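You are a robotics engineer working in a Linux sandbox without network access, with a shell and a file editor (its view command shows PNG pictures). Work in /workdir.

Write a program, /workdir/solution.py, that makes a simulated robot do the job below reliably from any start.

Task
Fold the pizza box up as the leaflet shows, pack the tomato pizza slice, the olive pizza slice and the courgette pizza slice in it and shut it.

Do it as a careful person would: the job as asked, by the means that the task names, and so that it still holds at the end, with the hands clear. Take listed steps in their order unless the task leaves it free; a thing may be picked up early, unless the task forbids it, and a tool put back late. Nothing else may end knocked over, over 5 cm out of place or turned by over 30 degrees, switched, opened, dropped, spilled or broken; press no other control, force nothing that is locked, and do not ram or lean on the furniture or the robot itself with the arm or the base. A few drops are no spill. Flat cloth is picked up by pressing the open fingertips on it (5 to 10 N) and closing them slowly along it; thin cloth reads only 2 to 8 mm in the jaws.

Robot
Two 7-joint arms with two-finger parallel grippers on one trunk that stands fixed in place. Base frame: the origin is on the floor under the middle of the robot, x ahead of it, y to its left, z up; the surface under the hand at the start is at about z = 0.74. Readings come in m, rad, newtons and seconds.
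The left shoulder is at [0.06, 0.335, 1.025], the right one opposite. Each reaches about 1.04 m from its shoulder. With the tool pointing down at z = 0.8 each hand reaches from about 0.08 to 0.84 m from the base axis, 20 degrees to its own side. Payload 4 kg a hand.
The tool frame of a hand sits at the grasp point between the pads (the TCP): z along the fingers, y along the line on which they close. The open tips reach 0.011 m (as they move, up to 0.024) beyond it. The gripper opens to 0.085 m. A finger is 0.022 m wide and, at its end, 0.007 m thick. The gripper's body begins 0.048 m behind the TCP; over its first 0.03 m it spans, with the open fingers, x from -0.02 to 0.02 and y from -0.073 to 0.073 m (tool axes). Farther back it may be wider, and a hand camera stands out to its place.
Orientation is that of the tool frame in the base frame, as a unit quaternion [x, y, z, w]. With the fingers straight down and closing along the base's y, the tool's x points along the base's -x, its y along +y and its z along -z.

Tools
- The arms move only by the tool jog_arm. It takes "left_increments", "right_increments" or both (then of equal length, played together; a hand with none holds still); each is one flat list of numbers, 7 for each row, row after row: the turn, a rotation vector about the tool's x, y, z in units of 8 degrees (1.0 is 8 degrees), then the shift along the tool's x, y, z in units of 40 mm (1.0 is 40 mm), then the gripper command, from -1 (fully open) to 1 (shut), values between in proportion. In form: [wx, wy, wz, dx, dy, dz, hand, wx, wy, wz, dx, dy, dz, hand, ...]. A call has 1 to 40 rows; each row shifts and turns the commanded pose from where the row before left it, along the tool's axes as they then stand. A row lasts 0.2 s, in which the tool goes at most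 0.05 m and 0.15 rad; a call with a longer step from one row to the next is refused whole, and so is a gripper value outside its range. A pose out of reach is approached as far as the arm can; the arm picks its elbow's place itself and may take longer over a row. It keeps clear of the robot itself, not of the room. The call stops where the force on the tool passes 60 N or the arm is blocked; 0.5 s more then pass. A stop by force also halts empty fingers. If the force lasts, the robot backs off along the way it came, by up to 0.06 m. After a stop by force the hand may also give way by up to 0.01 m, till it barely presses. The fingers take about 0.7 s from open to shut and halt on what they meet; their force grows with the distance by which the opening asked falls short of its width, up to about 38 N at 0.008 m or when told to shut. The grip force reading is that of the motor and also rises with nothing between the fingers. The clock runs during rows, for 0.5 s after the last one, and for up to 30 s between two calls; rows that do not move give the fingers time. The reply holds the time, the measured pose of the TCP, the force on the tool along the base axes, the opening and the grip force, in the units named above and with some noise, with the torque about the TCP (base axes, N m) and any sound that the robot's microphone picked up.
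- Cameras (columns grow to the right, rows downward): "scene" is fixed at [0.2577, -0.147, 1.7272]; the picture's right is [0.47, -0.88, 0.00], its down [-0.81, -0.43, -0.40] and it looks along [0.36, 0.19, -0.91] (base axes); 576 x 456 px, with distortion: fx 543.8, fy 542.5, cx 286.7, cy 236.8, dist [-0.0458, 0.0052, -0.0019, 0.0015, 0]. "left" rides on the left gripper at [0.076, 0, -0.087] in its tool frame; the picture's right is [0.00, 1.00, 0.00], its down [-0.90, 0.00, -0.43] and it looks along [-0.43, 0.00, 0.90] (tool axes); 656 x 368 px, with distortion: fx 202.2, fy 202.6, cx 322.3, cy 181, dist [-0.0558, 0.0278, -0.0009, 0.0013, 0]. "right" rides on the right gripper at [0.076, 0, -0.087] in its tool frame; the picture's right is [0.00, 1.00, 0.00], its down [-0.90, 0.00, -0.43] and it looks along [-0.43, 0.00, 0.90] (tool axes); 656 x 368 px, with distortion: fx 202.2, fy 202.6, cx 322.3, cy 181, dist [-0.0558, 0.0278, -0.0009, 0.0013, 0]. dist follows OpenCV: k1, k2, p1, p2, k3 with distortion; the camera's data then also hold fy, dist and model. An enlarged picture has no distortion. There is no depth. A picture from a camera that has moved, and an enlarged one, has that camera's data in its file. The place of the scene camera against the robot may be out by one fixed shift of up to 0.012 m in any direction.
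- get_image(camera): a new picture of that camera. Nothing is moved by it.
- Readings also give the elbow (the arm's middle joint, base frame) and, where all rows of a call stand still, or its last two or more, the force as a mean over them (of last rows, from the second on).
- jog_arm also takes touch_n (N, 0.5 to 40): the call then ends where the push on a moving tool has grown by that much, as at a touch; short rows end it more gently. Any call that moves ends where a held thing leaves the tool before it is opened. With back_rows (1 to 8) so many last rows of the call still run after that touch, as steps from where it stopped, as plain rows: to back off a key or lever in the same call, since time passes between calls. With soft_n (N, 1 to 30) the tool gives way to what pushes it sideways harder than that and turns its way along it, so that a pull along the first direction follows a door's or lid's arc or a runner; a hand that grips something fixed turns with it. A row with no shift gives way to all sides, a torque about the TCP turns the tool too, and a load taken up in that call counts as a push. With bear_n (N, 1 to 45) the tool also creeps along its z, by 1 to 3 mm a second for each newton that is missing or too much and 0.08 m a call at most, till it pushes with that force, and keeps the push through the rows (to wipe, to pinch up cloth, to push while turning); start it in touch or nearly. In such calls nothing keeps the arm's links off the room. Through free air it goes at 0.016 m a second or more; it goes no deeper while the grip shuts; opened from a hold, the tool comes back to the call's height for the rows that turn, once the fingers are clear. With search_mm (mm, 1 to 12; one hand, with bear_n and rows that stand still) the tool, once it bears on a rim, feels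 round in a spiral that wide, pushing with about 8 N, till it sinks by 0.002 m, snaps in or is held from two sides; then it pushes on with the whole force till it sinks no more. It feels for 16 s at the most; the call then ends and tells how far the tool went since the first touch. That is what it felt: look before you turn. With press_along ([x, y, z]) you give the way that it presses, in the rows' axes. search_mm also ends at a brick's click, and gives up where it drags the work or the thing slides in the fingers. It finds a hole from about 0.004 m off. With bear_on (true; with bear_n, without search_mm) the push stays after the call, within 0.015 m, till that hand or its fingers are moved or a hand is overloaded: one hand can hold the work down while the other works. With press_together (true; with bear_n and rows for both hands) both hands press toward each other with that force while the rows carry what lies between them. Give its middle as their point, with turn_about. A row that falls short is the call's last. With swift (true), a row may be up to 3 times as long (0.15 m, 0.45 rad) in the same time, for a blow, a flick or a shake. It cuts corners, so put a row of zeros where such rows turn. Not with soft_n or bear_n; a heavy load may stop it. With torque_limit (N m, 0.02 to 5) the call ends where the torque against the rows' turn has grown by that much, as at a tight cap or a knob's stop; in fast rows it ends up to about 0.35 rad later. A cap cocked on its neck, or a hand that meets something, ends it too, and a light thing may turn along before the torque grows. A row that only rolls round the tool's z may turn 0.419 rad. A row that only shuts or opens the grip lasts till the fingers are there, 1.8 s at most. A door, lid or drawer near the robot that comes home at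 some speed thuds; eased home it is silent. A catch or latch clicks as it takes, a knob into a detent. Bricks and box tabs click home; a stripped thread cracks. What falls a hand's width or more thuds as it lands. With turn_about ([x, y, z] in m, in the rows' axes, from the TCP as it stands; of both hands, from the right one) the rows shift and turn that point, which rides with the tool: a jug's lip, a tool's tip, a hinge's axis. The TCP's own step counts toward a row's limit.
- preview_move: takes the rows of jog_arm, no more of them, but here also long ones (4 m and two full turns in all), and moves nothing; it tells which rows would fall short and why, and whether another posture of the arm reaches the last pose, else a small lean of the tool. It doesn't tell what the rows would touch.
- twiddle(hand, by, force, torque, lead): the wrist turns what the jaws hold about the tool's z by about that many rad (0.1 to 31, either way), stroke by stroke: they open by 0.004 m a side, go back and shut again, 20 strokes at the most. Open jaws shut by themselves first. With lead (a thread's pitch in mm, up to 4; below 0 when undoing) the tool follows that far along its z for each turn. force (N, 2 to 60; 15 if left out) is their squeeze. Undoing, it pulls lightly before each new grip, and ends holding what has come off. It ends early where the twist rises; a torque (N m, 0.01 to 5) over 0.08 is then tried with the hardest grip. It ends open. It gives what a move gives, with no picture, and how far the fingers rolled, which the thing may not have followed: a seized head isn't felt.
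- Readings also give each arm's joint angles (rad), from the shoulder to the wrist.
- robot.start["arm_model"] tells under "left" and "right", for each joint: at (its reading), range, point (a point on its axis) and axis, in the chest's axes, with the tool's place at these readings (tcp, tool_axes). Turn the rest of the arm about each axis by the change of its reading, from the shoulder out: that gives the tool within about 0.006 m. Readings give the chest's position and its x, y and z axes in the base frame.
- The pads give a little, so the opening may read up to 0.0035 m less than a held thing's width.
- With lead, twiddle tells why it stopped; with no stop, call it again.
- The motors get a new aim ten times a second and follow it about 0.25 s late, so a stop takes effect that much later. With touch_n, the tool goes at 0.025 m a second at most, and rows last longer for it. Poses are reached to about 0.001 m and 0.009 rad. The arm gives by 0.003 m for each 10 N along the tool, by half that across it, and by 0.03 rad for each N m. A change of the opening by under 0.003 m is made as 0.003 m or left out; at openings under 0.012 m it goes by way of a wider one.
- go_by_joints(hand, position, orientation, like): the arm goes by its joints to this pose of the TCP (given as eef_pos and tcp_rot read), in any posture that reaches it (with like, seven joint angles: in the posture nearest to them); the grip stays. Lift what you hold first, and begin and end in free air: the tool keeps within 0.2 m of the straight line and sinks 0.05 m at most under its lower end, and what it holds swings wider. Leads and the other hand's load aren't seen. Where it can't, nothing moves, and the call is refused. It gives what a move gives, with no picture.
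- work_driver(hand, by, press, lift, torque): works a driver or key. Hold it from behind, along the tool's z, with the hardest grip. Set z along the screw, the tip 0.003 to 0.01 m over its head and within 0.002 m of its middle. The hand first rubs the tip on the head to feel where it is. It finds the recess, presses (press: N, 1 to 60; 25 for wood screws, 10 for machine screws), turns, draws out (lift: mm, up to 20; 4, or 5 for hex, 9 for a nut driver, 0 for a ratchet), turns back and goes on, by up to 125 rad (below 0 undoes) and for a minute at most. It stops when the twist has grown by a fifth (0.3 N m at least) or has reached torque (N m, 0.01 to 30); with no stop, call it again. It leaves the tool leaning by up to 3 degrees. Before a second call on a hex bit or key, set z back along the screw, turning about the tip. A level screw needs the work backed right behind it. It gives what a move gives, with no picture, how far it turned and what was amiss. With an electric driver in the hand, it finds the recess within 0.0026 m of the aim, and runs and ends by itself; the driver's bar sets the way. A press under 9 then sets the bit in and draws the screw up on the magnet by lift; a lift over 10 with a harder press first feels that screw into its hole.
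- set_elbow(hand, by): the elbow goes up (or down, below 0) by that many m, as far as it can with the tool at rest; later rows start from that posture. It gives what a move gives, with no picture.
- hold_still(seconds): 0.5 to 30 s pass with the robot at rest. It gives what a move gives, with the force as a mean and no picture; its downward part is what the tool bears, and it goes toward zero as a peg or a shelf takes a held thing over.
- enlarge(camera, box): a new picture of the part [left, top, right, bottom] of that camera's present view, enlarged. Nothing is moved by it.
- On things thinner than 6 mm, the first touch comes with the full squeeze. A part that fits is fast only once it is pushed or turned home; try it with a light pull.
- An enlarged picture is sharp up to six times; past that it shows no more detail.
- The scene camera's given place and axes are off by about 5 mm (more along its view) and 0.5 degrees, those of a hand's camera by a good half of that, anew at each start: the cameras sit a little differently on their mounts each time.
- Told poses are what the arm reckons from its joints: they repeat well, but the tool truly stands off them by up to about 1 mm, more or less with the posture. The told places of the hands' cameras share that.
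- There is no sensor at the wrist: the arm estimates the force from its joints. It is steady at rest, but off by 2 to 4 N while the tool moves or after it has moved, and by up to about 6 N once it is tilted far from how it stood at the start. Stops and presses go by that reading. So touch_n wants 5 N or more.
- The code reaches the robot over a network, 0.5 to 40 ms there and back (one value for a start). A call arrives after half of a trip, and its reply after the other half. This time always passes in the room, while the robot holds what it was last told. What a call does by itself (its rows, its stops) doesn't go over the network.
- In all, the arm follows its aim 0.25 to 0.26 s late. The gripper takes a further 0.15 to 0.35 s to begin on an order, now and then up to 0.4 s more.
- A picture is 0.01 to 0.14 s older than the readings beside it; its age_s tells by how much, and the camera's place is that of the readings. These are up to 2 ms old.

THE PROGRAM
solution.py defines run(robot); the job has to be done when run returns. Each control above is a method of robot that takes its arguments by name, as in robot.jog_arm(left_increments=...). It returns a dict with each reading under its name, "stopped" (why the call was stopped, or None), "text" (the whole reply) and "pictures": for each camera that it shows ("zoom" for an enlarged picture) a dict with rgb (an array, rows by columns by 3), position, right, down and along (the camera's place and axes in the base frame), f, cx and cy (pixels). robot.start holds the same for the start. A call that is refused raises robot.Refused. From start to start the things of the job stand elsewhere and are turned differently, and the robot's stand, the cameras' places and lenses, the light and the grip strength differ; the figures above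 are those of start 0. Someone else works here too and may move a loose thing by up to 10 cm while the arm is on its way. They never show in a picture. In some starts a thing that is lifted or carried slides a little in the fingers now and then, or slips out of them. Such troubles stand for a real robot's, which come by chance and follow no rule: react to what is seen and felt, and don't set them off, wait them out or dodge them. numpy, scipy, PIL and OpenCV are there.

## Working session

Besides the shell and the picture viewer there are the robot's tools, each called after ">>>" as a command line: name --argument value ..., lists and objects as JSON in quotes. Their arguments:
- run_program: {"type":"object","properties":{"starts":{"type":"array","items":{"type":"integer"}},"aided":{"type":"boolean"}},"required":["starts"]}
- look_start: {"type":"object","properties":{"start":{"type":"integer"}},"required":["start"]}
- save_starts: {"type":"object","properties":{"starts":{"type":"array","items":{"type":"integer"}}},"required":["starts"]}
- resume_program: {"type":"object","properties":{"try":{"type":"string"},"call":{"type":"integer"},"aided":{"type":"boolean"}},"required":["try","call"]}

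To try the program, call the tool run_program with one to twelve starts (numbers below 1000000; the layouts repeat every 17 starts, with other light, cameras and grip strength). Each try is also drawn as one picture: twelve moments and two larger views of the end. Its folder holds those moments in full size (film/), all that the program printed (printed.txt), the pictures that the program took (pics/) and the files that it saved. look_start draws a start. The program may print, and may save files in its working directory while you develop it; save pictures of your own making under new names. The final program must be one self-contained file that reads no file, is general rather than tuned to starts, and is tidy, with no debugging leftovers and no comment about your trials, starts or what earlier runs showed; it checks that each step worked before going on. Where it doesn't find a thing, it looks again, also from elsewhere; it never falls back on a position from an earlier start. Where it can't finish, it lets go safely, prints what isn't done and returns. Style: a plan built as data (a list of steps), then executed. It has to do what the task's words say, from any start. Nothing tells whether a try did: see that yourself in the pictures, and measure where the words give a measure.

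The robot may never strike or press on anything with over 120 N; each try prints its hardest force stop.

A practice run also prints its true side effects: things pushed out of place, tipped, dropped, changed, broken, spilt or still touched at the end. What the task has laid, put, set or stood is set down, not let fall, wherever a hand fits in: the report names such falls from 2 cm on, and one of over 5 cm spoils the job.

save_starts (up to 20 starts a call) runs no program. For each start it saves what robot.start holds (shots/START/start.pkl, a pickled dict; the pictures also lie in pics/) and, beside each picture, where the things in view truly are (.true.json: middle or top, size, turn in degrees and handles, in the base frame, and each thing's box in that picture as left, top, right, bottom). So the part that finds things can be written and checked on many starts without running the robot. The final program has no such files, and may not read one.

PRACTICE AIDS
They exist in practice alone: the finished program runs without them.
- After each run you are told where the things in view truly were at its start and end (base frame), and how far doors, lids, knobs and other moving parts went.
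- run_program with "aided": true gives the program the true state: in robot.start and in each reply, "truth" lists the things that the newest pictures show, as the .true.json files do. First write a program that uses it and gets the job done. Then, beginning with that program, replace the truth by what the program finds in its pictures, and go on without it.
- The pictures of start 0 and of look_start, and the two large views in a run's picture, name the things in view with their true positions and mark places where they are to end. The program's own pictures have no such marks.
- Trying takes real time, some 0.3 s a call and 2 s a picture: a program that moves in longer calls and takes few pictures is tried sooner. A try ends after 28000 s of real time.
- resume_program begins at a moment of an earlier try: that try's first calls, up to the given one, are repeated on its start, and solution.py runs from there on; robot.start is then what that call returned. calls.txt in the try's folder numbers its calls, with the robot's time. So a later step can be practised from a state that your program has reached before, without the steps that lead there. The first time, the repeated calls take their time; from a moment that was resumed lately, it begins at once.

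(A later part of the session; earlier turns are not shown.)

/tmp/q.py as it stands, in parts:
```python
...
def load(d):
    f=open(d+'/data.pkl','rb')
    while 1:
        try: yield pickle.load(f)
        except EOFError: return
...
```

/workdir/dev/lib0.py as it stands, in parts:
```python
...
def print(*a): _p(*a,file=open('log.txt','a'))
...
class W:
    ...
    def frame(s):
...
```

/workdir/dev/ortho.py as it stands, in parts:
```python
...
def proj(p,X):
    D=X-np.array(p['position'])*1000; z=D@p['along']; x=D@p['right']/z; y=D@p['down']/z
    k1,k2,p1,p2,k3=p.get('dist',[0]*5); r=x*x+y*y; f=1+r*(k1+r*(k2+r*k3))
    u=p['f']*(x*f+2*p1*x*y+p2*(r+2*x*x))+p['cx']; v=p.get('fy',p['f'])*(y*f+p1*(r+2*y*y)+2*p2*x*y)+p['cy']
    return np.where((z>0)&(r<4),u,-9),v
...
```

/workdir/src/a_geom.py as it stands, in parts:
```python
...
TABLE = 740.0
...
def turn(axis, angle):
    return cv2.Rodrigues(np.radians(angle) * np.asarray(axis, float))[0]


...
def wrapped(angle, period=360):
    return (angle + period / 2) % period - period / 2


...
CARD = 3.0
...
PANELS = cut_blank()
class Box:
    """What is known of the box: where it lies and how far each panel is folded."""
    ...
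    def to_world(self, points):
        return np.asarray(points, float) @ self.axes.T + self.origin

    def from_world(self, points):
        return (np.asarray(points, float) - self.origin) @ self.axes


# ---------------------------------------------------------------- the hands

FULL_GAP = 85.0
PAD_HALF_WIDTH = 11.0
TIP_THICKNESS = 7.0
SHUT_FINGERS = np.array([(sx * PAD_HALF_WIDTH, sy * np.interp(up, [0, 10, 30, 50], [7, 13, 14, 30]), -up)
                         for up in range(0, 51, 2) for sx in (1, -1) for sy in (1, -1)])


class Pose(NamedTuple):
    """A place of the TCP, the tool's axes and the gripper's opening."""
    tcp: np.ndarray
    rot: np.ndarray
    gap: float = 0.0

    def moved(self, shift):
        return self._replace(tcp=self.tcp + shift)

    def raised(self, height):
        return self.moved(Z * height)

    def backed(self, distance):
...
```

```bash
cd /workdir; cat dev/lib0.py; cat dev/ortho.py; cat dev/m.py; cat dev/l.py; cat dev/lg.sh; ls runs | tail -8; ls runs/046_start5
```

```text
import numpy as np, cv2, pickle
from scipy.spatial.transform import Rotation as Rot, Slerp
np.set_printoptions(precision=1,suppress=True,linewidth=200)
_p=print
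def print(*a): _p(*a,file=open('log.txt','a'))
def rz(a): return Rot.from_euler('z',a,degrees=True).as_matrix()
def rx(a): return Rot.from_euler('x',a,degrees=True).as_matrix()
def ry(a): return Rot.from_euler('y',a,degrees=True).as_matrix()
DOWN=np.diag([-1.,1,-1])
class W:
    def __init__(s,robot):
        s.r=robot; s.last=robot.start; s.T={}; s.n=0
        s.upd(robot.start)
        s.cmd={h:s.meas(h) for h in('left','right')}
        if 'CMD' in globals(): s.cmd={h:(np.array(p),np.array(R)) for h,(p,R) in CMD.items()}
        s.g={h:(85 if s.last[h+'_opening']>0.084 else 0 if s.last[h+'_opening']<0.002 else s.last[h+'_opening']*1000) for h in('left','right')}
    def upd(s,r):
        if 'left_eef_pos' in r: s.last=r
        s.now={}
        for t in r.get('truth',[]): s.T[t['name']]=t; s.now[t['name']]=t
    def meas(s,h): return np.array(s.last[h+'_eef_pos'])*1000,Rot.from_quat(s.last[h+'_tcp_rot']).as_matrix()
    def frame(s):
        b=s.T['pizza box']; s.C=np.array(b['centre'])*1000; s.C[2]=740; s.B=rz(b['yaw'])
        pv={'left side':(-91.5,0),'right side':(91.5,0),'front wall':(0,-81.5),'back wall':(0,81.5)}
        A=[(0,0)];Q=[s.C[:2].copy()]
        for k,v in pv.items():
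            if 'pizza box '+k in s.now: A.append(v); Q.append(np.array(s.now['pizza box '+k]['pivot'][:2])*1000)
        if len(A)>3:
            A=np.array(A)@[1,1j];Q=np.array(Q)@[1,1j]; z=np.vdot(A-A.mean(),Q-Q.mean()); z/=abs(z); c=Q.mean()-z*A.mean()
            s.C[:2]=c.real,c.imag; s.B=rz(np.degrees(np.angle(z)))
    def rows(s,h,way,step,rstep):
        p,R=s.cmd[h]; g=s.g[h]; out=[]
        for w in way:
            p1=s.C+s.B@np.array(w[0],float); R1=s.B@w[1]; g=w[2] if len(w)>2 else g
            rv=Rot.from_matrix(R.T@R1).as_rotvec()
            n=int(max(1,np.ceil(np.linalg.norm(p1-p)/step),np.ceil(np.linalg.norm(rv)/rstep)))
            d=(p1-p)/n
            for i in range(n):
                out.append(list(np.degrees(rv/n)/8)+list(R.T@d/40)+[1-2*g/85]); R=R@Rot.from_rotvec(rv/n).as_matrix(); p=p+d
        s.cmd[h]=(p,R); s.g[h]=g
        return out
    def go(s,left=None,right=None,step=35,rstep=0.14,tag='',still=0,**kw):
        rows={h:s.rows(h,w,step,rstep) for h,w in(('left',left),('right',right)) if w}
        n=max(map(len,rows.values()))+still
        for h in rows: rows[h]+=[[0]*6+[rows[h][-1][6]]]*(n-len(rows[h]))
        for i in range(0,n,40):
            r=s.r.jog_arm(**{h+'_increments':[float(x) for row in rows[h][i:i+40] for x in row] for h in rows},**kw); s.upd(r)
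            if r['stopped']: break
        s.show(tag,rows)
        if r['stopped'] and not getattr(s,'lenient',0): raise SystemError('stop')
        if r['stopped']: s.cmd={h:s.meas(h) for h in('left','right')}
        for h in rows:
            if np.linalg.norm(s.meas(h)[0]-s.cmd[h][0])>45: print('RESET',h); s.cmd[h]=s.meas(h)
        return r
    def show(s,tag,hands=('left','right')):
        r=s.last; o=f"{r['clock']:.0f} {tag} "
        f=lambda v:','.join(f'{x:.1f}' for x in v)
        for h in hands:
            p,R=s.meas(h); e=s.B.T@(p-s.cmd[h][0]); ra=np.degrees(Rot.from_matrix(R.T@s.cmd[h][1]).magnitude())
            o+=f"{h[0]}: e{f(e)}"+(f" r{ra:.1f}" if ra>.7 else '')+f" F{f(s.B.T@r[h+'_ft_force'])} "+(f"o{r[h+'_opening']*1000:.1f}/{r[h+'_finger_force']} " if .001<r[h+'_opening']<.084 else '')
        if r['stopped']: o+=' STOP '+str(r['stopped'])
        for k in r:
            if not any(x in k for x in('left','right','chest','truth','pictures','text','clock','stop','arm_model')): o+=f' {k}={r[k]}'
        print(o,s.ang())
        pickle.dump((tag,{k:v for k,v in r.items() if k not in('pictures','text','truth')},dict(s.cmd)),open('data.pkl','ab'))
    def ang(s):
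        b=s.now.get('pizza box'); d={''.join(w[0] for w in k.split()[2:]):round(t['now'],1) if abs(t['now'])>.4 else 0 for k,t in sorted(s.now.items()) if 'now' in t}
        if b: d['box']=f"{b['centre'][0]*1000:.0f},{b['centre'][1]*1000:.0f},{b['yaw']},{b['tilt']}"
        if not hasattr(s,'old'): s.old={}
        o=' '.join(f'{k}={v}' for k,v in d.items() if s.old.get(k,0)!=v); s.old.update(d); return '| '+o
    def pic(s,cam,name,at=None,size=400):
        if at is None: r=s.r.get_image(camera=cam); p=r['pictures'][cam]
        else:
            if not hasattr(s,'sc'): s.sc=s.r.get_image(camera='scene')['pictures']['scene']
            c=s.sc; D=(s.C+s.B@np.array(at,float))/1000-c['position']; z=D@c['along']
            u=c['f']*(D@c['right'])/z+c['cx']; v=c['f']*(D@c['down'])/z+c['cy']; w=c['f']*size/2000/z
            r=s.r.enlarge(camera='scene',box=[int(max(0,u-w)),int(max(0,v-w*.79)),int(min(576,u+w)),int(min(456,v+w*.79))]); p=r['pictures']['zoom']
        s.upd(r); s.n+=1
        cv2.imwrite(f'p{s.n:02d}_{name}.png',cv2.cvtColor(p['rgb'],cv2.COLOR_RGB2BGR))
        pickle.dump((p,{k:v for k,v in s.last.items() if k!='pictures'},s.T),open(f'p{s.n:02d}_{name}.pkl','wb'))
def tip(p,R,g=0,ext=24):
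    return (np.array(p,float)-R[:,2]*ext,R,g)
def joints(w,h,pose,pick=None):
    K=Kin(MODEL,h)
    p=w.C+w.B@pose[0]; R=w.B@pose[1]; sg=1 if h=='left' else -1
    def sc(q):
        P=K.fk(q)[2]; d=P[5]-P[1]; n=np.cross([0,0,1],d); n/=np.linalg.norm(n)
        return min(K.margin(q),0.6)+0.15*min(3.05-abs(q[6]),2)+0.15*min(3.05-abs(q[4]),1.5)+min(0,sg*(P[3]-P[1])@n)/200+min(0,P[3][2]-1050)/200
    q=max(K.postures(p,R,60),key=sc)
    r=w.r.go_by_joints(hand=h,position=list(p/1000),orientation=list(Rot.from_matrix(R).as_quat()),like=list(q)); w.upd(r); w.cmd[h]=(p,R)
    w.show('joints',[h])
def ext(g): return 11+np.sqrt(57.5**2-(g/2-5.7)**2)-44
def fing(p,R,g,side):
    return (np.array(p,float)-R[:,2]*ext(g)-side*R[:,1]*g/2,R,g)
import pickle,numpy as np,cv2,sys
def proj(p,X):
    D=X-np.array(p['position'])*1000; z=D@p['along']; x=D@p['right']/z; y=D@p['down']/z
    k1,k2,p1,p2,k3=p.get('dist',[0]*5); r=x*x+y*y; f=1+r*(k1+r*(k2+r*k3))
    u=p['f']*(x*f+2*p1*x*y+p2*(r+2*x*x))+p['cx']; v=p.get('fy',p['f'])*(y*f+p1*(r+2*y*y)+2*p2*x*y)+p['cy']
    return np.where((z>0)&(r<4),u,-9),v
cam=sys.argv[1]; T=[]
for n in range(17):
    s=pickle.load(open(f'shots/{n}/start.pkl','rb')); p=s['pictures'][cam]
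    xs=np.arange(1050,250,-4.); ys=np.arange(800,-650,-4.); Y,X=np.meshgrid(ys,xs)
    u,v=proj(p,np.dstack([X,Y,X*0+740])); im=cv2.remap(p['rgb'],u.astype('f'),v.astype('f'),1)[...,::-1].copy()
    for y in (600,400,0,-400): cv2.line(im,((800-y)//4,190),((800-y)//4,200),(0,0,255))
    cv2.putText(im,str(n),(3,14),0,.5,(0,0,255),2); T.append(im)
T+=[T[0]*0]*3
cv2.imwrite('/tmp/a.png',np.vstack([np.hstack(T[i:i+4]) for i in range(0,20,4)]))
import sys,glob,cv2,numpy as np,os
d=sorted(glob.glob('/workdir/runs/*'))[-1] if sys.argv[1]=='-' else glob.glob(f'/workdir/runs/{sys.argv[1]}*')[0]
fs=[f for pat in (sys.argv[2:] or ['p*.png']) for f in sorted(glob.glob(d+'/'+pat))]
N=int(os.environ.get('N',3)); Wd=int(os.environ.get('W',500)); H=int(Wd*.79)
ims=[]
for f in fs:
    i=cv2.imread(f); k=min(Wd/i.shape[1],H/i.shape[0]); i=cv2.resize(i,None,fx=k,fy=k,interpolation=cv2.INTER_AREA); o=np.zeros((H,Wd,3),'u1'); o[:i.shape[0],:i.shape[1]]=i[:H,:Wd]
    cv2.putText(o,os.path.basename(f)[:-4],(4,14),0,0.5,(0,0,255),1); ims.append(o)
while len(ims)%N: ims.append(ims[0]*0)
cv2.imwrite('/tmp/a.png',np.vstack([np.hstack(ims[i:i+N]) for i in range(0,len(ims),N)]))
import json,glob,numpy as np,pickle
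for s in range(17):
    f=sorted(glob.glob(f'shots/{s}/**/*.true.json',recursive=True))
    T={}
    for x in f:
        d=json.load(open(x))
        d=d if isinstance(d,list) else d.get('things',d)
        for t in d: T[t['name']]=t
    if s==0: print(f); [print(T[k]) for k in T if 'leaf' in k or 'board' in k or 'tomato' in k or k in('pizza box','pizza box lid','pizza box inside')]
    b=T['pizza box']; c=np.array(b['centre'][:2])*1000; a=np.radians(b['yaw']); B=np.array([[np.cos(a),-np.sin(a)],[np.sin(a),np.cos(a)]])
    L=lambda p:np.linalg.norm(c+B@p-[60,335]); R=lambda p:np.linalg.norm(c+B@p-[60,-335])
    lf=T.get('box leaflet'); bd=T.get('pizza board')
    o=f"{s:2d} c={c.round()} yaw={b['yaw']:5.1f} | L: fs{L([143,0]):.0f} fw{L([130,225]):.0f} ffe{L([100,-110]):.0f} front{L([0,-190]):.0f} | R: base{R([0,0]):.0f} fs{R([143,0]):.0f} lid{R([0,200]):.0f} ffe{R([100,-110]):.0f}"
    for n,t in(('lf',lf),('bd',bd)):
        if t: o+=f" | {n} {(B.T@(np.array(t['centre'][:2])*1000-c)).round()} {t['yaw']-b['yaw']:.0f}"
    print(o)
cd /workdir; d=$(ls -d runs/*|tail -1); cat $d/log.txt | cut -c1-260 | tail -${1:-100}; wc -l < $d/calls.txt
046_start14
046_start28
046_start3
046_start5
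047_start28
048_start28
049_start28
050_start28
calls.txt
data.pkl
film
film.png
log.txt
p01_l.pkl
p01_l.png
p02_l.pkl
p02_l.png
p03_l.pkl
p03_l.png
p04_l.pkl
p04_l.png
p05_r.pkl
p05_r.png
p06_r.pkl
p06_r.png
p07_s.pkl
p07_s.png
p08_l.pkl
p08_l.png
p09_r.pkl
p09_r.png
p10_l.pkl
p10_l.png
p11_r.pkl
p11_r.png
p12_l.pkl
p12_l.png
p13_r.pkl
p13_r.png
p14_s.pkl
p14_s.png
pics
printed.txt
solution.py
start.pkl
```

```bash
cd /workdir; python3 - <<'E'
import pickle,json
p,r,t=pickle.load(open(sorted(__import__('glob').glob('runs/046_start5/p*.pkl'))[0],'rb'))
print({k:(v if k!='rgb' else v.shape) for k,v in p.items()})
print(json.dumps(t,default=str)[:6000])
E
python3 dev/l.py
```

```text
{'position': array([0.6357, 0.2543, 1.0809]), 'right': array([1.e-04, 1.e+00, 1.e-04]), 'down': array([ 9.020e-01, -2.000e-04,  4.317e-01]), 'along': array([ 4.317e-01,  1.000e-04, -9.020e-01]), 'f': 202.2, 'cx': 322.3, 'cy': 181.0, 'fy': 202.6, 'dist': array([-0.0558,  0.0278, -0.0009,  0.0013,  0.    ]), 'model': 'radial', 'age_s': 0.111, 'rgb': (368, 656, 3)}
{"pizza box": {"name": "pizza box", "centre": [0.617, 0.17, 0.741], "size": [0.183, 0.163, 0.003], "yaw": -30.0, "tilt": 0, "foot_top_z": [0.74, 0.743]}, "tomato pizza slice": {"name": "tomato pizza slice", "centre": [0.596, -0.093, 0.762], "size": [0.1, 0.042, 0.02], "yaw": -169.0, "tilt": 0, "foot_top_z": [0.752, 0.772]}, "pizza box inside": {"name": "pizza box inside", "top": [0.618, 0.172, 0.743], "size": [0.156, 0.126], "yaw": -30.0}, "olive pizza slice": {"name": "olive pizza slice", "centre": [0.607, -0.17, 0.762], "size": [0.1, 0.042, 0.02], "yaw": -175.0, "tilt": 0, "foot_top_z": [0.752, 0.772]}, "courgette pizza slice": {"name": "courgette pizza slice", "centre": [0.617, -0.247, 0.762], "size": [0.1, 0.042, 0.02], "yaw": -176.0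, "tilt": 0, "foot_top_z": [0.752, 0.772]}, "pizza board": {"name": "pizza board", "centre": [0.607, -0.17, 0.746], "size": [0.15, 0.24, 0.012], "yaw": -172.0, "tilt": 0, "foot_top_z": [0.74, 0.752]}, "pizza box left side": {"name": "pizza box left side", "centre": [0.515, 0.228, 0.741], "moves": "turns", "axis": [0.5, 0.87, 0.0], "pivot": [0.538, 0.215, 0.741], "now": 0.0, "shut_open": [90.0, 0.0]}, "pizza box left front ear": {"name": "pizza box left front ear", "centre": [0.462, 0.135, 0.741], "handles": [[0.46, 0.11, 0.741]], "moves": "turns", "axis": [-0.87, 0.5, 0.0], "pivot": [0.476, 0.16, 0.741], "now": -0.0, "shut_open": [90.0, 0.0]}, "pizza box left back ear": {"name": "pizza box left back ear", "centre": [0.568, 0.321, 0.741], "handles": [[0.588, 0.335, 0.741]], "moves": "turns", "axis": [0.87, -0.5, 0.0], "pivot": [0.554, 0.296, 0.741], "now": 0.0, "shut_open": [90.0, 0.0]}, "pizza box front wall": {"name": "pizza box front wall", "centre": [0.564, 0.077, 0.741], "moves": "turns", "axis": [-0.87, 0.5, 0.0], "pivot": [0.577, 0.099, 0.741], "now": -0.0, "shut_open": [90.0, 0.0]}, "pizza box wall top": {"name": "pizza box wall top", "centre": [0.55, 0.052, 0.741], "moves": "turns", "axis": [-0.87, 0.5, 0.0], "pivot": [0.552, 0.055, 0.741], "now": -0.0, "shut_open": [90.0, 0.0]}, "pizza box back wall": {"name": "pizza box back wall", "centre": [0.67, 0.263, 0.741], "moves": "turns", "axis": [0.87, -0.5, 0.0], "pivot": [0.658, 0.241, 0.741], "now": -0.0, "shut_open": [90.0, 0.0]}, "pizza box inner wall": {"name": "pizza box inner wall", "centre": [0.536, 0.027, 0.741], "handles": [[0.527, 0.012, 0.741]], "moves": "turns", "axis": [-0.87, 0.5, 0.0], "pivot": [0.548, 0.049, 0.741], "now": -0.0, "shut_open": [90.0, 0.0]}, "pizza box right side": {"name": "pizza box right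 side", "centre": [0.719, 0.112, 0.741], "moves": "turns", "axis": [-0.5, -0.87, 0.0], "pivot": [0.697, 0.125, 0.741], "now": 0.0, "shut_open": [90.0, 0.0]}, "pizza box left lid wing": {"name": "pizza box left lid wing", "centre": [0.63, 0.408, 0.741], "handles": [[0.622, 0.425, 0.741]], "moves": "turns", "axis": [0.5, 0.87, 0.0], "pivot": [0.645, 0.395, 0.741], "now": 0.0, "shut_open": [90.0, 0.0]}, "pizza box right front ear": {"name": "pizza box right front ear", "centre": [0.666, 0.019, 0.741], "handles": [[0.651, 0.001, 0.741]], "moves": "turns", "axis": [-0.87, 0.5, 0.0], "pivot": [0.681, 0.044, 0.741], "now": -0.0, "shut_open": [90.0, 0.0]}, "pizza box right back ear": {"name": "pizza box right back ear", "centre": [0.772, 0.205, 0.741], "handles": [[0.779, 0.226, 0.741]], "moves": "turns", "axis": [0.87, -0.5, 0.0], "pivot": [0.758, 0.18, 0.741], "now": 0.0, "shut_open": [90.0, 0.0]}, "pizza box lid": {"name": "pizza box lid", "centre": [0.721, 0.352, 0.741], "moves": "turns", "axis": [0.87, -0.5, 0.0], "pivot": [0.683, 0.285, 0.741], "now": 0.0, "shut_open": [90.0, 0.0]}, "pizza box right lid wing": {"name": "pizza box right lid wing", "centre": [0.815, 0.302, 0.741], "handles": [[0.834, 0.305, 0.741]], "moves": "turns", "axis": [-0.5, -0.87, 0.0], "pivot": [0.796, 0.309, 0.741], "now": 0.0, "shut_open": [90.0, 0.0]}, "pizza box lid flap": {"name": "pizza box lid flap", "centre": [0.769, 0.437, 0.741], "handles": [[0.776, 0.449, 0.741]], "moves": "turns", "axis": [0.87, -0.5, 0.0], "pivot": [0.759, 0.418, 0.741], "now": 0.0, "shut_open": [90.0, 0.0]}}
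['shots/0/pics/000_left.true.json', 'shots/0/pics/000_right.true.json', 'shots/0/pics/000_scene.true.json']
{'name': 'pizza box', 'centre': [0.581, 0.099, 0.741], 'size': [0.183, 0.163, 0.003], 'yaw': -11.0, 'tilt': 0, 'foot_top_z': [0.74, 0.743], 'box': [193, 191, 317, 305]}
{'name': 'tomato pizza slice', 'centre': [0.662, -0.339, 0.762], 'size': [0.1, 0.042, 0.02], 'yaw': -7.0, 'tilt': 0, 'foot_top_z': [0.752, 0.772]}
{'name': 'pizza box inside', 'top': [0.581, 0.101, 0.743], 'size': [0.156, 0.126], 'yaw': -11.0}
{'name': 'pizza board', 'centre': [0.676, -0.262, 0.746], 'size': [0.15, 0.24, 0.012], 'yaw': -10.0, 'tilt': 0, 'foot_top_z': [0.74, 0.752], 'box': [373, 225, 479, 325]}
{'name': 'pizza box lid', 'centre': [0.621, 0.304, 0.741], 'moves': 'turns', 'axis': [0.98, -0.19, 0.0], 'pivot': [0.606, 0.229, 0.741], 'now': 0.0, 'shut_open': [90.0, 0.0], 'box': [124, 158, 234, 237]}
 0 c=[581.  99.] yaw=-11.0 | L: fs712 fw693 ffe700 front643 | R: base678 fs776 lid843 ffe672 | bd [ 162. -336.] 1
 1 c=[643. 270.] yaw=  4.0 | L: fs728 fw717 ffe711 front648 | R: base840 fs951 lid985 ffe854
 2 c=[499.  14.] yaw= -8.0 | L: fs673 fw610 ffe686 front655 | R: base561 fs667 lid719 ffe570 | bd [ 164. -306.] 135
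 3 c=[494. 223.] yaw= 25.0 | L: fs566 fw480 ffe596 front588 | R: base707 fs837 lid818 ffe759
 4 c=[591. 157.] yaw= -9.0 | L: fs701 fw695 ffe683 front620 | R: base724 fs820 lid890 ffe714 | bd [  41. -371.] -44
 5 c=[617. 170.] yaw=-30.0 | L: fs721 fw783 ffe665 front567 | R: base752 fs807 lid944 ffe690 | bd [ 161. -299.] -142
 6 c=[602. 168.] yaw= 11.0 | L: fs697 fw632 ffe709 front678 | R: base739 fs864 lid862 ffe780
 7 c=[505. 241.] yaw= -1.0 | L: fs596 fw593 ffe581 front525 | R: base728 fs821 lid896 ffe714 | bd [  71. -393.] -123
 8 c=[538. 250.] yaw= -5.0 | L: fs628 fw640 ffe603 front537 | R: base755 fs844 lid928 ffe735 | bd [  88. -417.] 52
 9 c=[557. 192.] yaw=-17.0 | L: fs660 fw688 ffe625 front548 | R: base724 fs798 lid908 ffe684 | bd [  11. -386.] -14
10 c=[489.  90.] yaw= -1.0 | L: fs623 fw563 ffe636 front609 | R: base604 fs711 lid760 ffe613 | lf [309.  15.] -90 | bd [  94. -414.] -84
11 c=[589. 226.] yaw=  0.0 | L: fs681 fw669 ffe666 front608 | R: base771 fs875 lid927 ffe774 | bd [ -34. -393.] -157
12 c=[636. 193.] yaw= 19.0 | L: fs718 fw636 ffe738 front714 | R: base781 fs914 lid880 ffe841
13 c=[511. 175.] yaw= 13.0 | L: fs604 fw534 ffe623 front602 | R: base681 fs802 lid813 ffe714 | bd [   2. -392.] 123
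14 c=[599. 178.] yaw=  3.0 | L: fs698 fw661 ffe696 front649 | R: base744 fs858 lid887 ffe763 | bd [ -32. -279.] -99
15 c=[567. 169.] yaw= 19.0 | L: fs653 fw564 ffe680 front666 | R: base715 fs846 lid822 ffe770 | bd [-124. -351.] -21
16 c=[633. 184.] yaw=  6.0 | L: fs728 fw684 ffe728 front683 | R: base773 fs893 lid906 ffe803 | bd [  -6. -330.] -4
```

```bash
cd /workdir; head -12 runs/046_start5/calls.txt | cut -c1-150; cat dev/mk.sh; head -5 runs/050_start28/calls.txt | cut -c1-150; head -5 runs/045*/calls.txt | cut -c1-150; tail -3 runs/045*/calls.txt | cut -c1-150; ls runs/046_start5/pics | head; du -sh runs; df -h /workdir | tail -1
```

```text
1 2.4 s jog_arm
2 2.4 s get_image
3 4.7 s jog_arm
4 4.7 s get_image
5 13.5 s go_by_joints
6 13.5 s get_image
7 16.0 s jog_arm
8 16.0 s get_image
9 18.3 s jog_arm
10 18.3 s get_image
11 29.8 s go_by_joints
12 29.8 s get_image
cd /workdir; cat dev/lib0.py dev/kin.py dev/prim.py dev/$1.py > solution.py
[ -n "$2" ] && python3 - $2 $3 >> solution.py <<'P'
import sys,glob,pickle
d=glob.glob(f'runs/{sys.argv[1]}*')[0]
t=[float(l.split()[1]) for l in open(d+'/calls.txt') if l.split()[0]==sys.argv[2]][0]
f=open(d+'/data.pkl','rb')
while 1:
    try: e=pickle.load(f)
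    except EOFError: break
    if e[1]['clock']<=t+.05: b=e
print('CMD=',{h:(p.tolist(),R.tolist()) for h,(p,R) in b[2].items()},'#',b[0])
P
true
1 2.6 s jog_arm
2 2.6 s get_image
3 4.8 s jog_arm
4 4.9 s get_image
5 16.5 s go_by_joints
1 1.7 s jog_arm
2 8.6 s go_by_joints
3 10.1 s jog_arm
4 12.6 s jog_arm
5 13.7 s jog_arm
232 617.9 s hold_still
233 648.4 s hold_still
234 648.4 s enlarge
000_left.json
000_left.png
000_right.json
000_right.png
000_scene.json
000_scene.png
002_left.json
002_left.png
004_left.json
004_left.png
534M	runs
/dev/vda        252G  2.0G   80G   3% /
```

```bash
cd /workdir; python3 dev/ortho.py left
```

```text
(no output)
```

View /tmp/a.png

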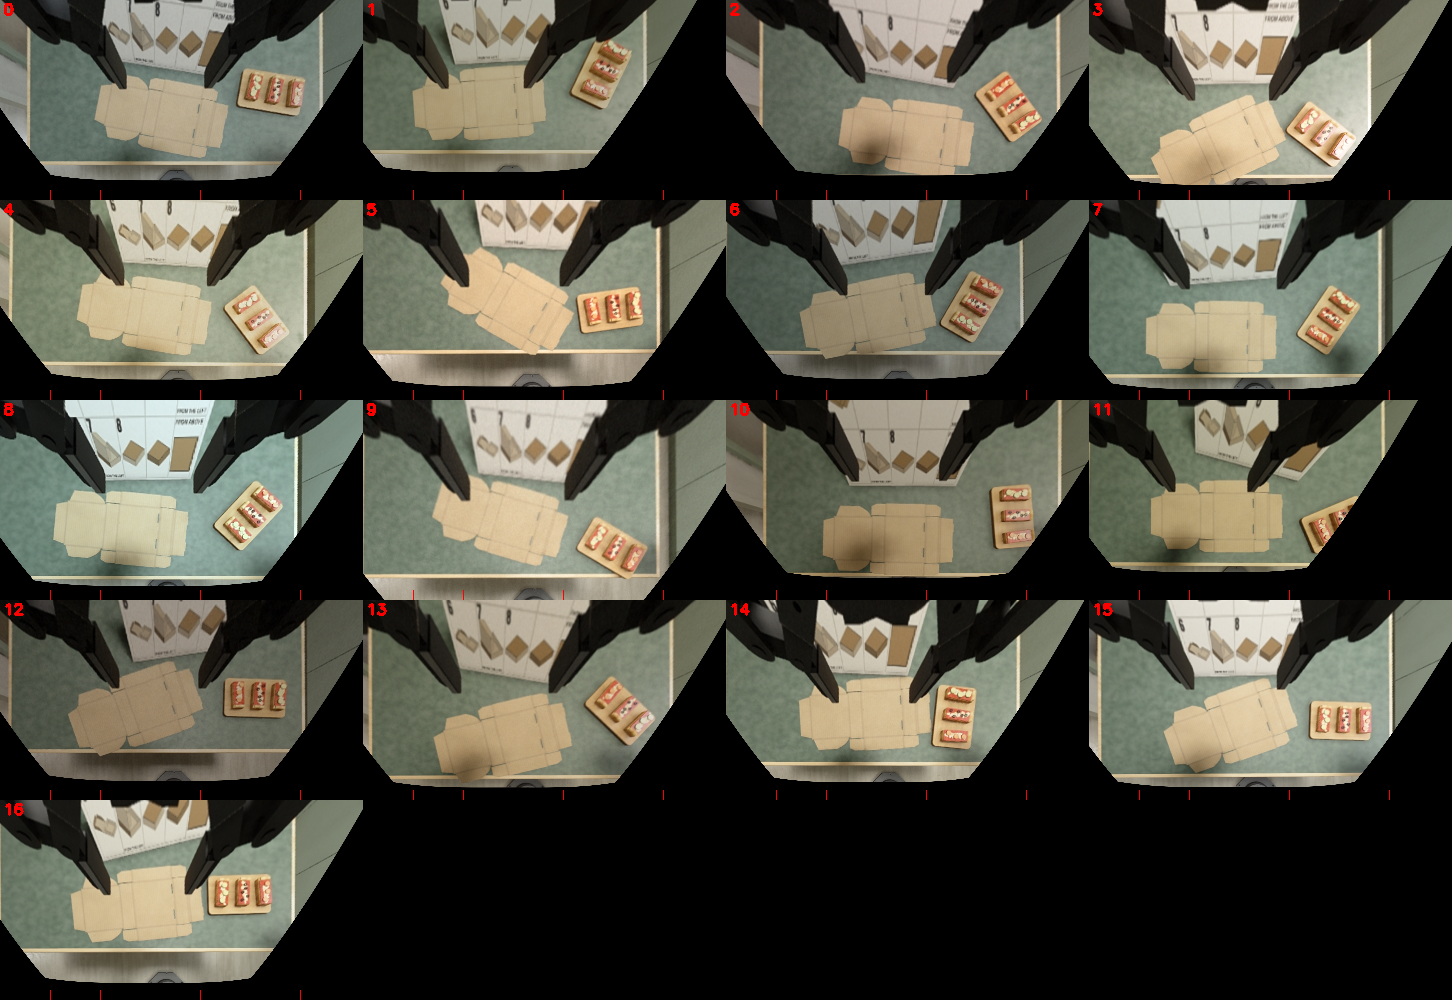

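```bash
cd /workdir; cat > /tmp/col.py <<'E'
import pickle,json,glob,sys
exec(open('src/a_geom.py').read())
exec(open('dev/ortho.py').read().split("cam=sys")[0])
np.set_printoptions(precision=2,suppress=True)
for n in range(17):
    s=pickle.load(open(f'shots/{n}/start.pkl','rb'))
    T={}
    for x in glob.glob(f'shots/{n}/pics/*.true.json'):
        d=json.load(open(x)); d=d if isinstance(d,list) else d.get('things',d)
        for t in d: T[t['name']]=t
    b=Box(); b.origin[:2]=np.array(T['pizza box']['centre'][:2])*1000; b.yaw=T['pizza box']['yaw']
    o=f'{n:2d} '
    for cam in('left','scene'):
        p=s['pictures'][cam]; im=np.log(cv2.blur(p['rgb'].astype('f'),(5,5))+4)
        def col(P):
            u,v=proj(p,b.to_world(P)); c=cv2.remap(im,u.astype('f')[None],v.astype('f')[None],1)[0]
            c=c[c[:,1]>3.6]
            if not len(c): return np.zeros(3)
            return np.median(np.c_[c[:,0]-c[:,1],c[:,1]-c[:,2],c[:,1]],0)
        rng=np.random.default_rng(0)
        card=col(np.c_[rng.uniform(-80,80,200),rng.uniform(-170,300,200),np.zeros(200)])
        tab=col(np.c_[rng.uniform(-80,100,200),rng.uniform(345,380,200),np.zeros(200)])
        lf=col(np.c_[rng.uniform(330,400,200),rng.uniform(-50,100,200),np.zeros(200)])
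        o+=f'| {cam} tab{tab} card-tab{card-tab} lf-tab{lf-tab} '
    print(o)
E
python3 /tmp/col.py
```

```text
 0 | left tab[-0.15  0.09  4.77] card-tab[0.24 0.09 0.38] lf-tab[ 0.15 -0.06  0.45] | scene tab[0.01 0.06 4.62] card-tab[0.1  0.15 0.54] lf-tab[ 0.01 -0.02  0.63] 
 1 | left tab[-0.1   0.18  4.72] card-tab[0.19 0.07 0.38] lf-tab[ 0.11 -0.1   0.47] | scene tab[-0.08  0.19  4.91] card-tab[0.2  0.07 0.38] lf-tab[ 0.11 -0.09  0.52] 
 2 | left tab[-0.08  0.13  4.75] card-tab[0.23 0.1  0.39] lf-tab[ 0.14 -0.07  0.47] | scene tab[-0.04  0.09  4.84] card-tab[0.2  0.15 0.27] lf-tab[0.2  0.1  0.01] 
 3 | left tab[-0.06  0.16  4.95] card-tab[0.2  0.08 0.33] lf-tab[ 0.17 -0.01  0.1 ] | scene tab[0.03 0.16 4.96] card-tab[0.12 0.11 0.02] lf-tab[ 0.02 -0.08  0.2 ] 
 4 | left tab[-0.08  0.19  4.96] card-tab[0.16 0.02 0.34] lf-tab[ 0.1  -0.11  0.39] | scene tab[-0.03  0.16  4.93] card-tab[0.17 0.11 0.3 ] lf-tab[ 0.09 -0.06  0.36] 
 5 | left tab[0.07 0.16 4.04] card-tab[0.08 0.09 1.25] lf-tab[0.05 0.01 1.06] | scene tab[0.01 0.04 5.29] card-tab[ 0.12  0.22 -0.18] lf-tab[ 0.19  0.34 -0.58] 
 6 | left tab[-0.13  0.13  4.53] card-tab[0.22 0.09 0.43] lf-tab[0.2  0.01 0.22] | scene tab[0.02 0.13 4.63] card-tab[0.13 0.1  0.36] lf-tab[ 0.03 -0.08  0.56] 
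 7 | left tab[-0.15  0.14  4.83] card-tab[0.23 0.09 0.4 ] lf-tab[ 0.14 -0.09  0.5 ] | scene tab[-0.07  0.13  4.76] card-tab[0.21 0.14 0.3 ] lf-tab[ 0.11 -0.05  0.42] 
 8 | left tab[-0.19  0.09  4.95] card-tab[0.21 0.09 0.37] lf-tab[ 0.12 -0.08  0.5 ] | scene tab[-0.09  0.15  4.78] card-tab[0.22 0.1  0.39] lf-tab[ 0.13 -0.08  0.57] 
 9 | left tab[-0.1   0.14  4.93] card-tab[0.21 0.08 0.37] lf-tab[ 0.12 -0.08  0.43] | scene tab[-0.08  0.16  4.79] card-tab[ 0.13 -0.06  0.36] lf-tab[ 0.12 -0.08  0.47] 
10 | left tab[-0.08  0.23  4.49] card-tab[0.23 0.08 0.44] lf-tab[ 0.13 -0.12  0.58] | scene tab[-0.03  0.18  4.69] card-tab[0.21 0.14 0.32] lf-tab[ 0.1  -0.04  0.38] 
11 | left tab[-0.1   0.23  4.7 ] card-tab[0.22 0.09 0.43] lf-tab[0.19 0.02 0.21] | scene tab[-0.09  0.2   4.74] card-tab[0.22 0.09 0.43] lf-tab[0.2  0.03 0.13] 
12 | left tab[-0.08  0.16  4.49] card-tab[0.22 0.08 0.41] lf-tab[ 0.02 -0.01  0.01] | scene tab[-0.11  0.13  4.82] card-tab[0.22 0.08 0.44] lf-tab[ 0.13 -0.01  0.13] 
13 | left tab[-0.08  0.21  4.66] card-tab[0.22 0.08 0.46] lf-tab[ 0.19 -0.01  0.25] | scene tab[-0.11  0.22  4.61] card-tab[0.24 0.08 0.5 ] lf-tab[ 0.15 -0.09  0.56] 
14 | left tab[-0.1   0.16  4.87] card-tab[0.21 0.07 0.37] lf-tab[ 0.14 -0.08  0.35] | scene tab[-0.07  0.19  4.75] card-tab[0.19 0.1  0.34] lf-tab[ 0.12 -0.04  0.39] 
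15 | left tab[-0.11  0.14  4.87] card-tab[0.21 0.07 0.44] lf-tab[ 0.13 -0.08  0.52] | scene tab[-0.12  0.18  4.7 ] card-tab[0.24 0.09 0.5 ] lf-tab[ 0.15 -0.09  0.58] 
16 | left tab[-0.11  0.15  4.9 ] card-tab[0.21 0.08 0.38] lf-tab[0.19 0.02 0.16] | scene tab[0.   0.18 4.79] card-tab[0.09 0.06 0.31] lf-tab[-0.01 -0.12  0.45] 
```

```bash
cd /workdir; python3 - <<'E'
import re
s=open('src/a_geom.py').read()
s=s.replace('''    def from_world(self, points):
        return (np.asarray(points, float) - self.origin) @ self.axes

''','''    def from_world(self, points):
        return (np.asarray(points, float) - self.origin) @ self.axes

    def varied(self, shift=(0, 0), yaw=0.0, angles=None):
        other = Box()
        other.origin, other.yaw = self.origin + np.r_[shift, 0], self.yaw + yaw
        other.angle = {**self.angle, **(angles or {})}
        return other

    def frames(self):
        """For each panel, the turn and the shift that take its points in the flat blank to the base frame."""
        frames = {'': (self.axes, self.origin)}
        for name, panel in PANELS.items():
            rot, shift = frames[panel.parent]
            hinge = np.array([*panel.hinge, CARD / 2])
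            folded = rot @ turn((panel.out[1], -panel.out[0], 0), self.angle[name])
            frames[name] = (folded, rot @ hinge + shift - folded @ hinge)
        return frames

    def outlines(self):
        frames = self.frames()
        return {name: np.array([(x, y, CARD / 2) for x, y in panel.outline]) @ frames[name][0].T + frames[name][1]
                for name, panel in PANELS.items()}

''')
open('src/a_geom.py','w').write(s)
E
cat > src/c1_map.py <<'E'
# ---------------------------------------------------------------- pictures

CARD_WARMTH = 0.21  # log(red / green) of card, over that of the table
DARK = np.log(45)


class View:
    """A picture and the camera that took it. `mount` corrects the camera's told place and axes."""

    def __init__(self, picture, mount):
        self.picture, self.mount = picture, mount
        self.colour = np.log(picture['rgb'].astype(np.float32) + 4)

    def camera(self):
        axes = np.array([self.picture[way] for way in ('right', 'down', 'along')]).T
        return (np.array(self.picture['position']) * 1000 + axes @ self.mount[:3],
                axes @ cv2.Rodrigues(self.mount[3:] / 300)[0])

    def project(self, points):
        """The pixels of points; far outside the picture for those that the camera cannot see."""
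        position, axes = self.camera()
        x, y, z = np.moveaxis((points - position) @ axes, -1, 0)
        x, y, picture = x / np.maximum(z, 1), y / np.maximum(z, 1), self.picture
        k1, k2, p1, p2, k3 = picture.get('dist', [0] * 5)
        r2 = np.minimum(x * x + y * y, 6)
        radial = 1 + r2 * (k1 + r2 * (k2 + r2 * k3))
        u = picture['f'] * (x * radial + 2 * p1 * x * y + p2 * (r2 + 2 * x * x)) + picture['cx']
        v = picture.get('fy', picture['f']) * (y * radial + p1 * (r2 + 2 * y * y) + 2 * p2 * x * y) + picture['cy']
        return np.where((z > 1)[..., None], np.stack([u, v], -1), -1e4)

    def sample(self, pixels):
        """The logarithm of the colour at a 2D array of pixels; black outside the picture."""
        return cv2.remap(self.colour, pixels.astype(np.float32), None, cv2.INTER_LINEAR)

    def cast(self, points):
        """Where points are seen against the table."""
        position = self.camera()[0]
        drop = np.maximum(position[2] - points[..., 2:], 40)
        return position + (points - position) * (position[2] - TABLE) / drop


CELL = 4.0
MAP_CORNER = np.array([240.0, -700.0, TABLE])
MAP_POINTS = MAP_CORNER + CELL * np.dstack([*np.mgrid[:200, :370], np.zeros((200, 370))])


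def cells(points):
    """The (column, row) in the table's map of points."""
    return np.round((points - MAP_CORNER)[..., 1::-1] / CELL).astype(np.int32)


def warmth_map(view):
    """The table from above, as a view shows it: 0 where it is bare, 1 on card, NaN where it is not seen."""
    colour = view.sample(view.project(MAP_POINTS))
    seen = cv2.erode(np.uint8(colour[..., 1] > DARK), np.ones((3, 3))) > 0
    warmth = cv2.blur(colour[..., 0] - colour[..., 1], (2, 2))
    if seen.sum() < 500:
        return np.full(seen.shape, np.nan, np.float32)
    coolest = np.percentile(warmth[seen], 4)
    bare = np.median(warmth[seen & (warmth < coolest + 0.08)])
    return np.where(seen, (warmth - bare) / CARD_WARMTH, np.nan).astype(np.float32)


def silhouette(box, view):
    """The cells of the table's map that the box covers in a view."""
    mask = np.zeros(MAP_POINTS.shape[:2], np.uint8)
    for outline in box.outlines().values():
        cv2.fillPoly(mask, [cells(view.cast(outline))], 1)
    return mask


def search_box(box, views, turns):
    """Matches the box's silhouette all over the table. Gives the best match's score and its box."""
    maps = [np.nan_to_num(np.clip(warmth_map(view), 0, 1) * 2 - 1) for view in views]
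    best = (-np.inf, box)
    for yaw in turns:
        trial, score, reach = box.varied(yaw=yaw), 0, 100
        column, row = cells(trial.origin)
        for view, cardness in zip(views, maps):
            inside = np.zeros((2 * reach + 1,) * 2, np.float32)
            for outline in trial.outlines().values():
                cv2.fillPoly(inside, [cells(view.cast(outline)) - (column, row) + reach], 1)
            rim = cv2.dilate(inside, np.ones((11, 11))) - inside
            score += cv2.filter2D(cardness, -1, inside / inside.sum() - rim / rim.sum(), borderType=cv2.BORDER_CONSTANT)
        _, top, _, (column, row) = cv2.minMaxLoc(score / len(views) / 2)
        if top > best[0]:
            best = (top, trial.varied(shift=(MAP_POINTS[row, column] - trial.origin)[:2]))
    return best


class Table:
    """Where the table is free, and where its near edge runs."""

    def __init__(self, box, views):
        bare, covered = np.zeros((2, *MAP_POINTS.shape[:2]), bool)
        for view in views:
            bare |= cv2.morphologyEx(np.uint8(warmth_map(view) < 0.3), cv2.MORPH_OPEN, np.ones((3, 3))) > 0
        covered = cv2.dilate(silhouette(box, views[0]), np.ones((7, 7))) > 0
        _, labels = cv2.connectedComponents(np.uint8(bare & ~covered), connectivity=4)
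        around = labels[(cv2.dilate(np.uint8(covered), np.ones((7, 7))) > 0) & (labels > 0)]
        counts = np.bincount(around, minlength=2)
        bare = np.isin(labels, np.flatnonzero(counts > 0.1 * counts.max()))
        column = cells(box.origin)[0]
        columns = [c for c in range(max(column - 90, 0), min(column + 110, bare.shape[1])) if bare[:, c].any()]
        self.edge = MAP_CORNER[0] + CELL * np.percentile(bare[:, columns].argmax(axis=0), 30) - 14
        self.free = bare | covered | (MAP_POINTS[..., 0] < self.edge + 30)
E
cat > /tmp/t1.py <<'E'
import pickle,json,glob,sys,time
for f in('a_geom','b_rig','c1_map'): exec(open(f'src/{f}.py').read())
out=[]
for n in range(17):
    s=pickle.load(open(f'shots/{n}/start.pkl','rb'))
    T={}
    for x in glob.glob(f'shots/{n}/pics/*.true.json'):
        d=json.load(open(x)); d=d if isinstance(d,list) else d.get('things',d)
        for t in d: T[t['name']]=t
    views=[View(s['pictures'][c],np.zeros(6)) for c in('left','right','scene')]
    t=time.time()
    b=Box(); b.origin=np.array([550,150,TABLE])
    sc,b=search_box(b,views,range(0,360,8)); sc2,b=search_box(b,views,range(-6,7,1))
    tb=Table(b,views)
    print(n,round(sc,2),round(sc2,2),b.origin[:2]-np.array(T['pizza box']['centre'][:2])*1000,wrapped(b.yaw-T['pizza box']['yaw']),tb.edge,round(time.time()-t,1))
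    im=(np.exp(views[0].sample(views[0].project(MAP_POINTS)))-4).clip(0,255).astype('u1')[...,::-1].copy()
    im[~tb.free,2]=255; im[int((tb.edge-240)/4),::4]=(255,0,0)
    out.append(im[::-1,::-1])
out+=[out[0]*0]*3
cv2.imwrite('/tmp/a.png',np.vstack([np.hstack(out[i:i+4]) for i in range(0,20,4)]))
E
python3 /tmp/t1.py
```

```text
0 0.64 0.66 [ 7. -3.] -1.0 398.0 1.8
1 0.35 0.37 [5. 2.] 1.0 442.0 1.8
2 0.63 0.63 [ 5. -6.] 0.0 346.0 1.8
3 0.44 0.44 [6. 1.] -1.0 342.0 1.8
4 0.5 0.52 [ 1. -1.] -1.0 390.0 1.8
5 0.51 0.53 [3. 6.] 0.0 446.0 1.8
6 0.48 0.5 [6. 4.] 0.0 442.0 1.8
7 0.62 0.62 [ 7. -5.] 0.0 346.0 1.7
8 0.61 0.64 [2. 2.] 0.0 338.0 1.8
9 0.53 0.53 [7. 0.] 2.0 346.0 1.8
10 0.53 0.55 [ 7. -6.] -1.0 352.79999999999995 1.7
11 0.63 0.63 [7. 2.] 0.0 394.0 1.7
12 0.57 0.59 [4. 3.] -1.0 446.0 1.7
13 0.54 0.58 [5. 1.] -1.0 342.0 1.7
14 0.57 0.61 [-3. -2.] 0.0 394.0 1.7
15 0.68 0.71 [ 1. -1.] 0.0 342.0 1.7
16 0.49 0.53 [3. 4.] -1.0 438.0 1.7
```

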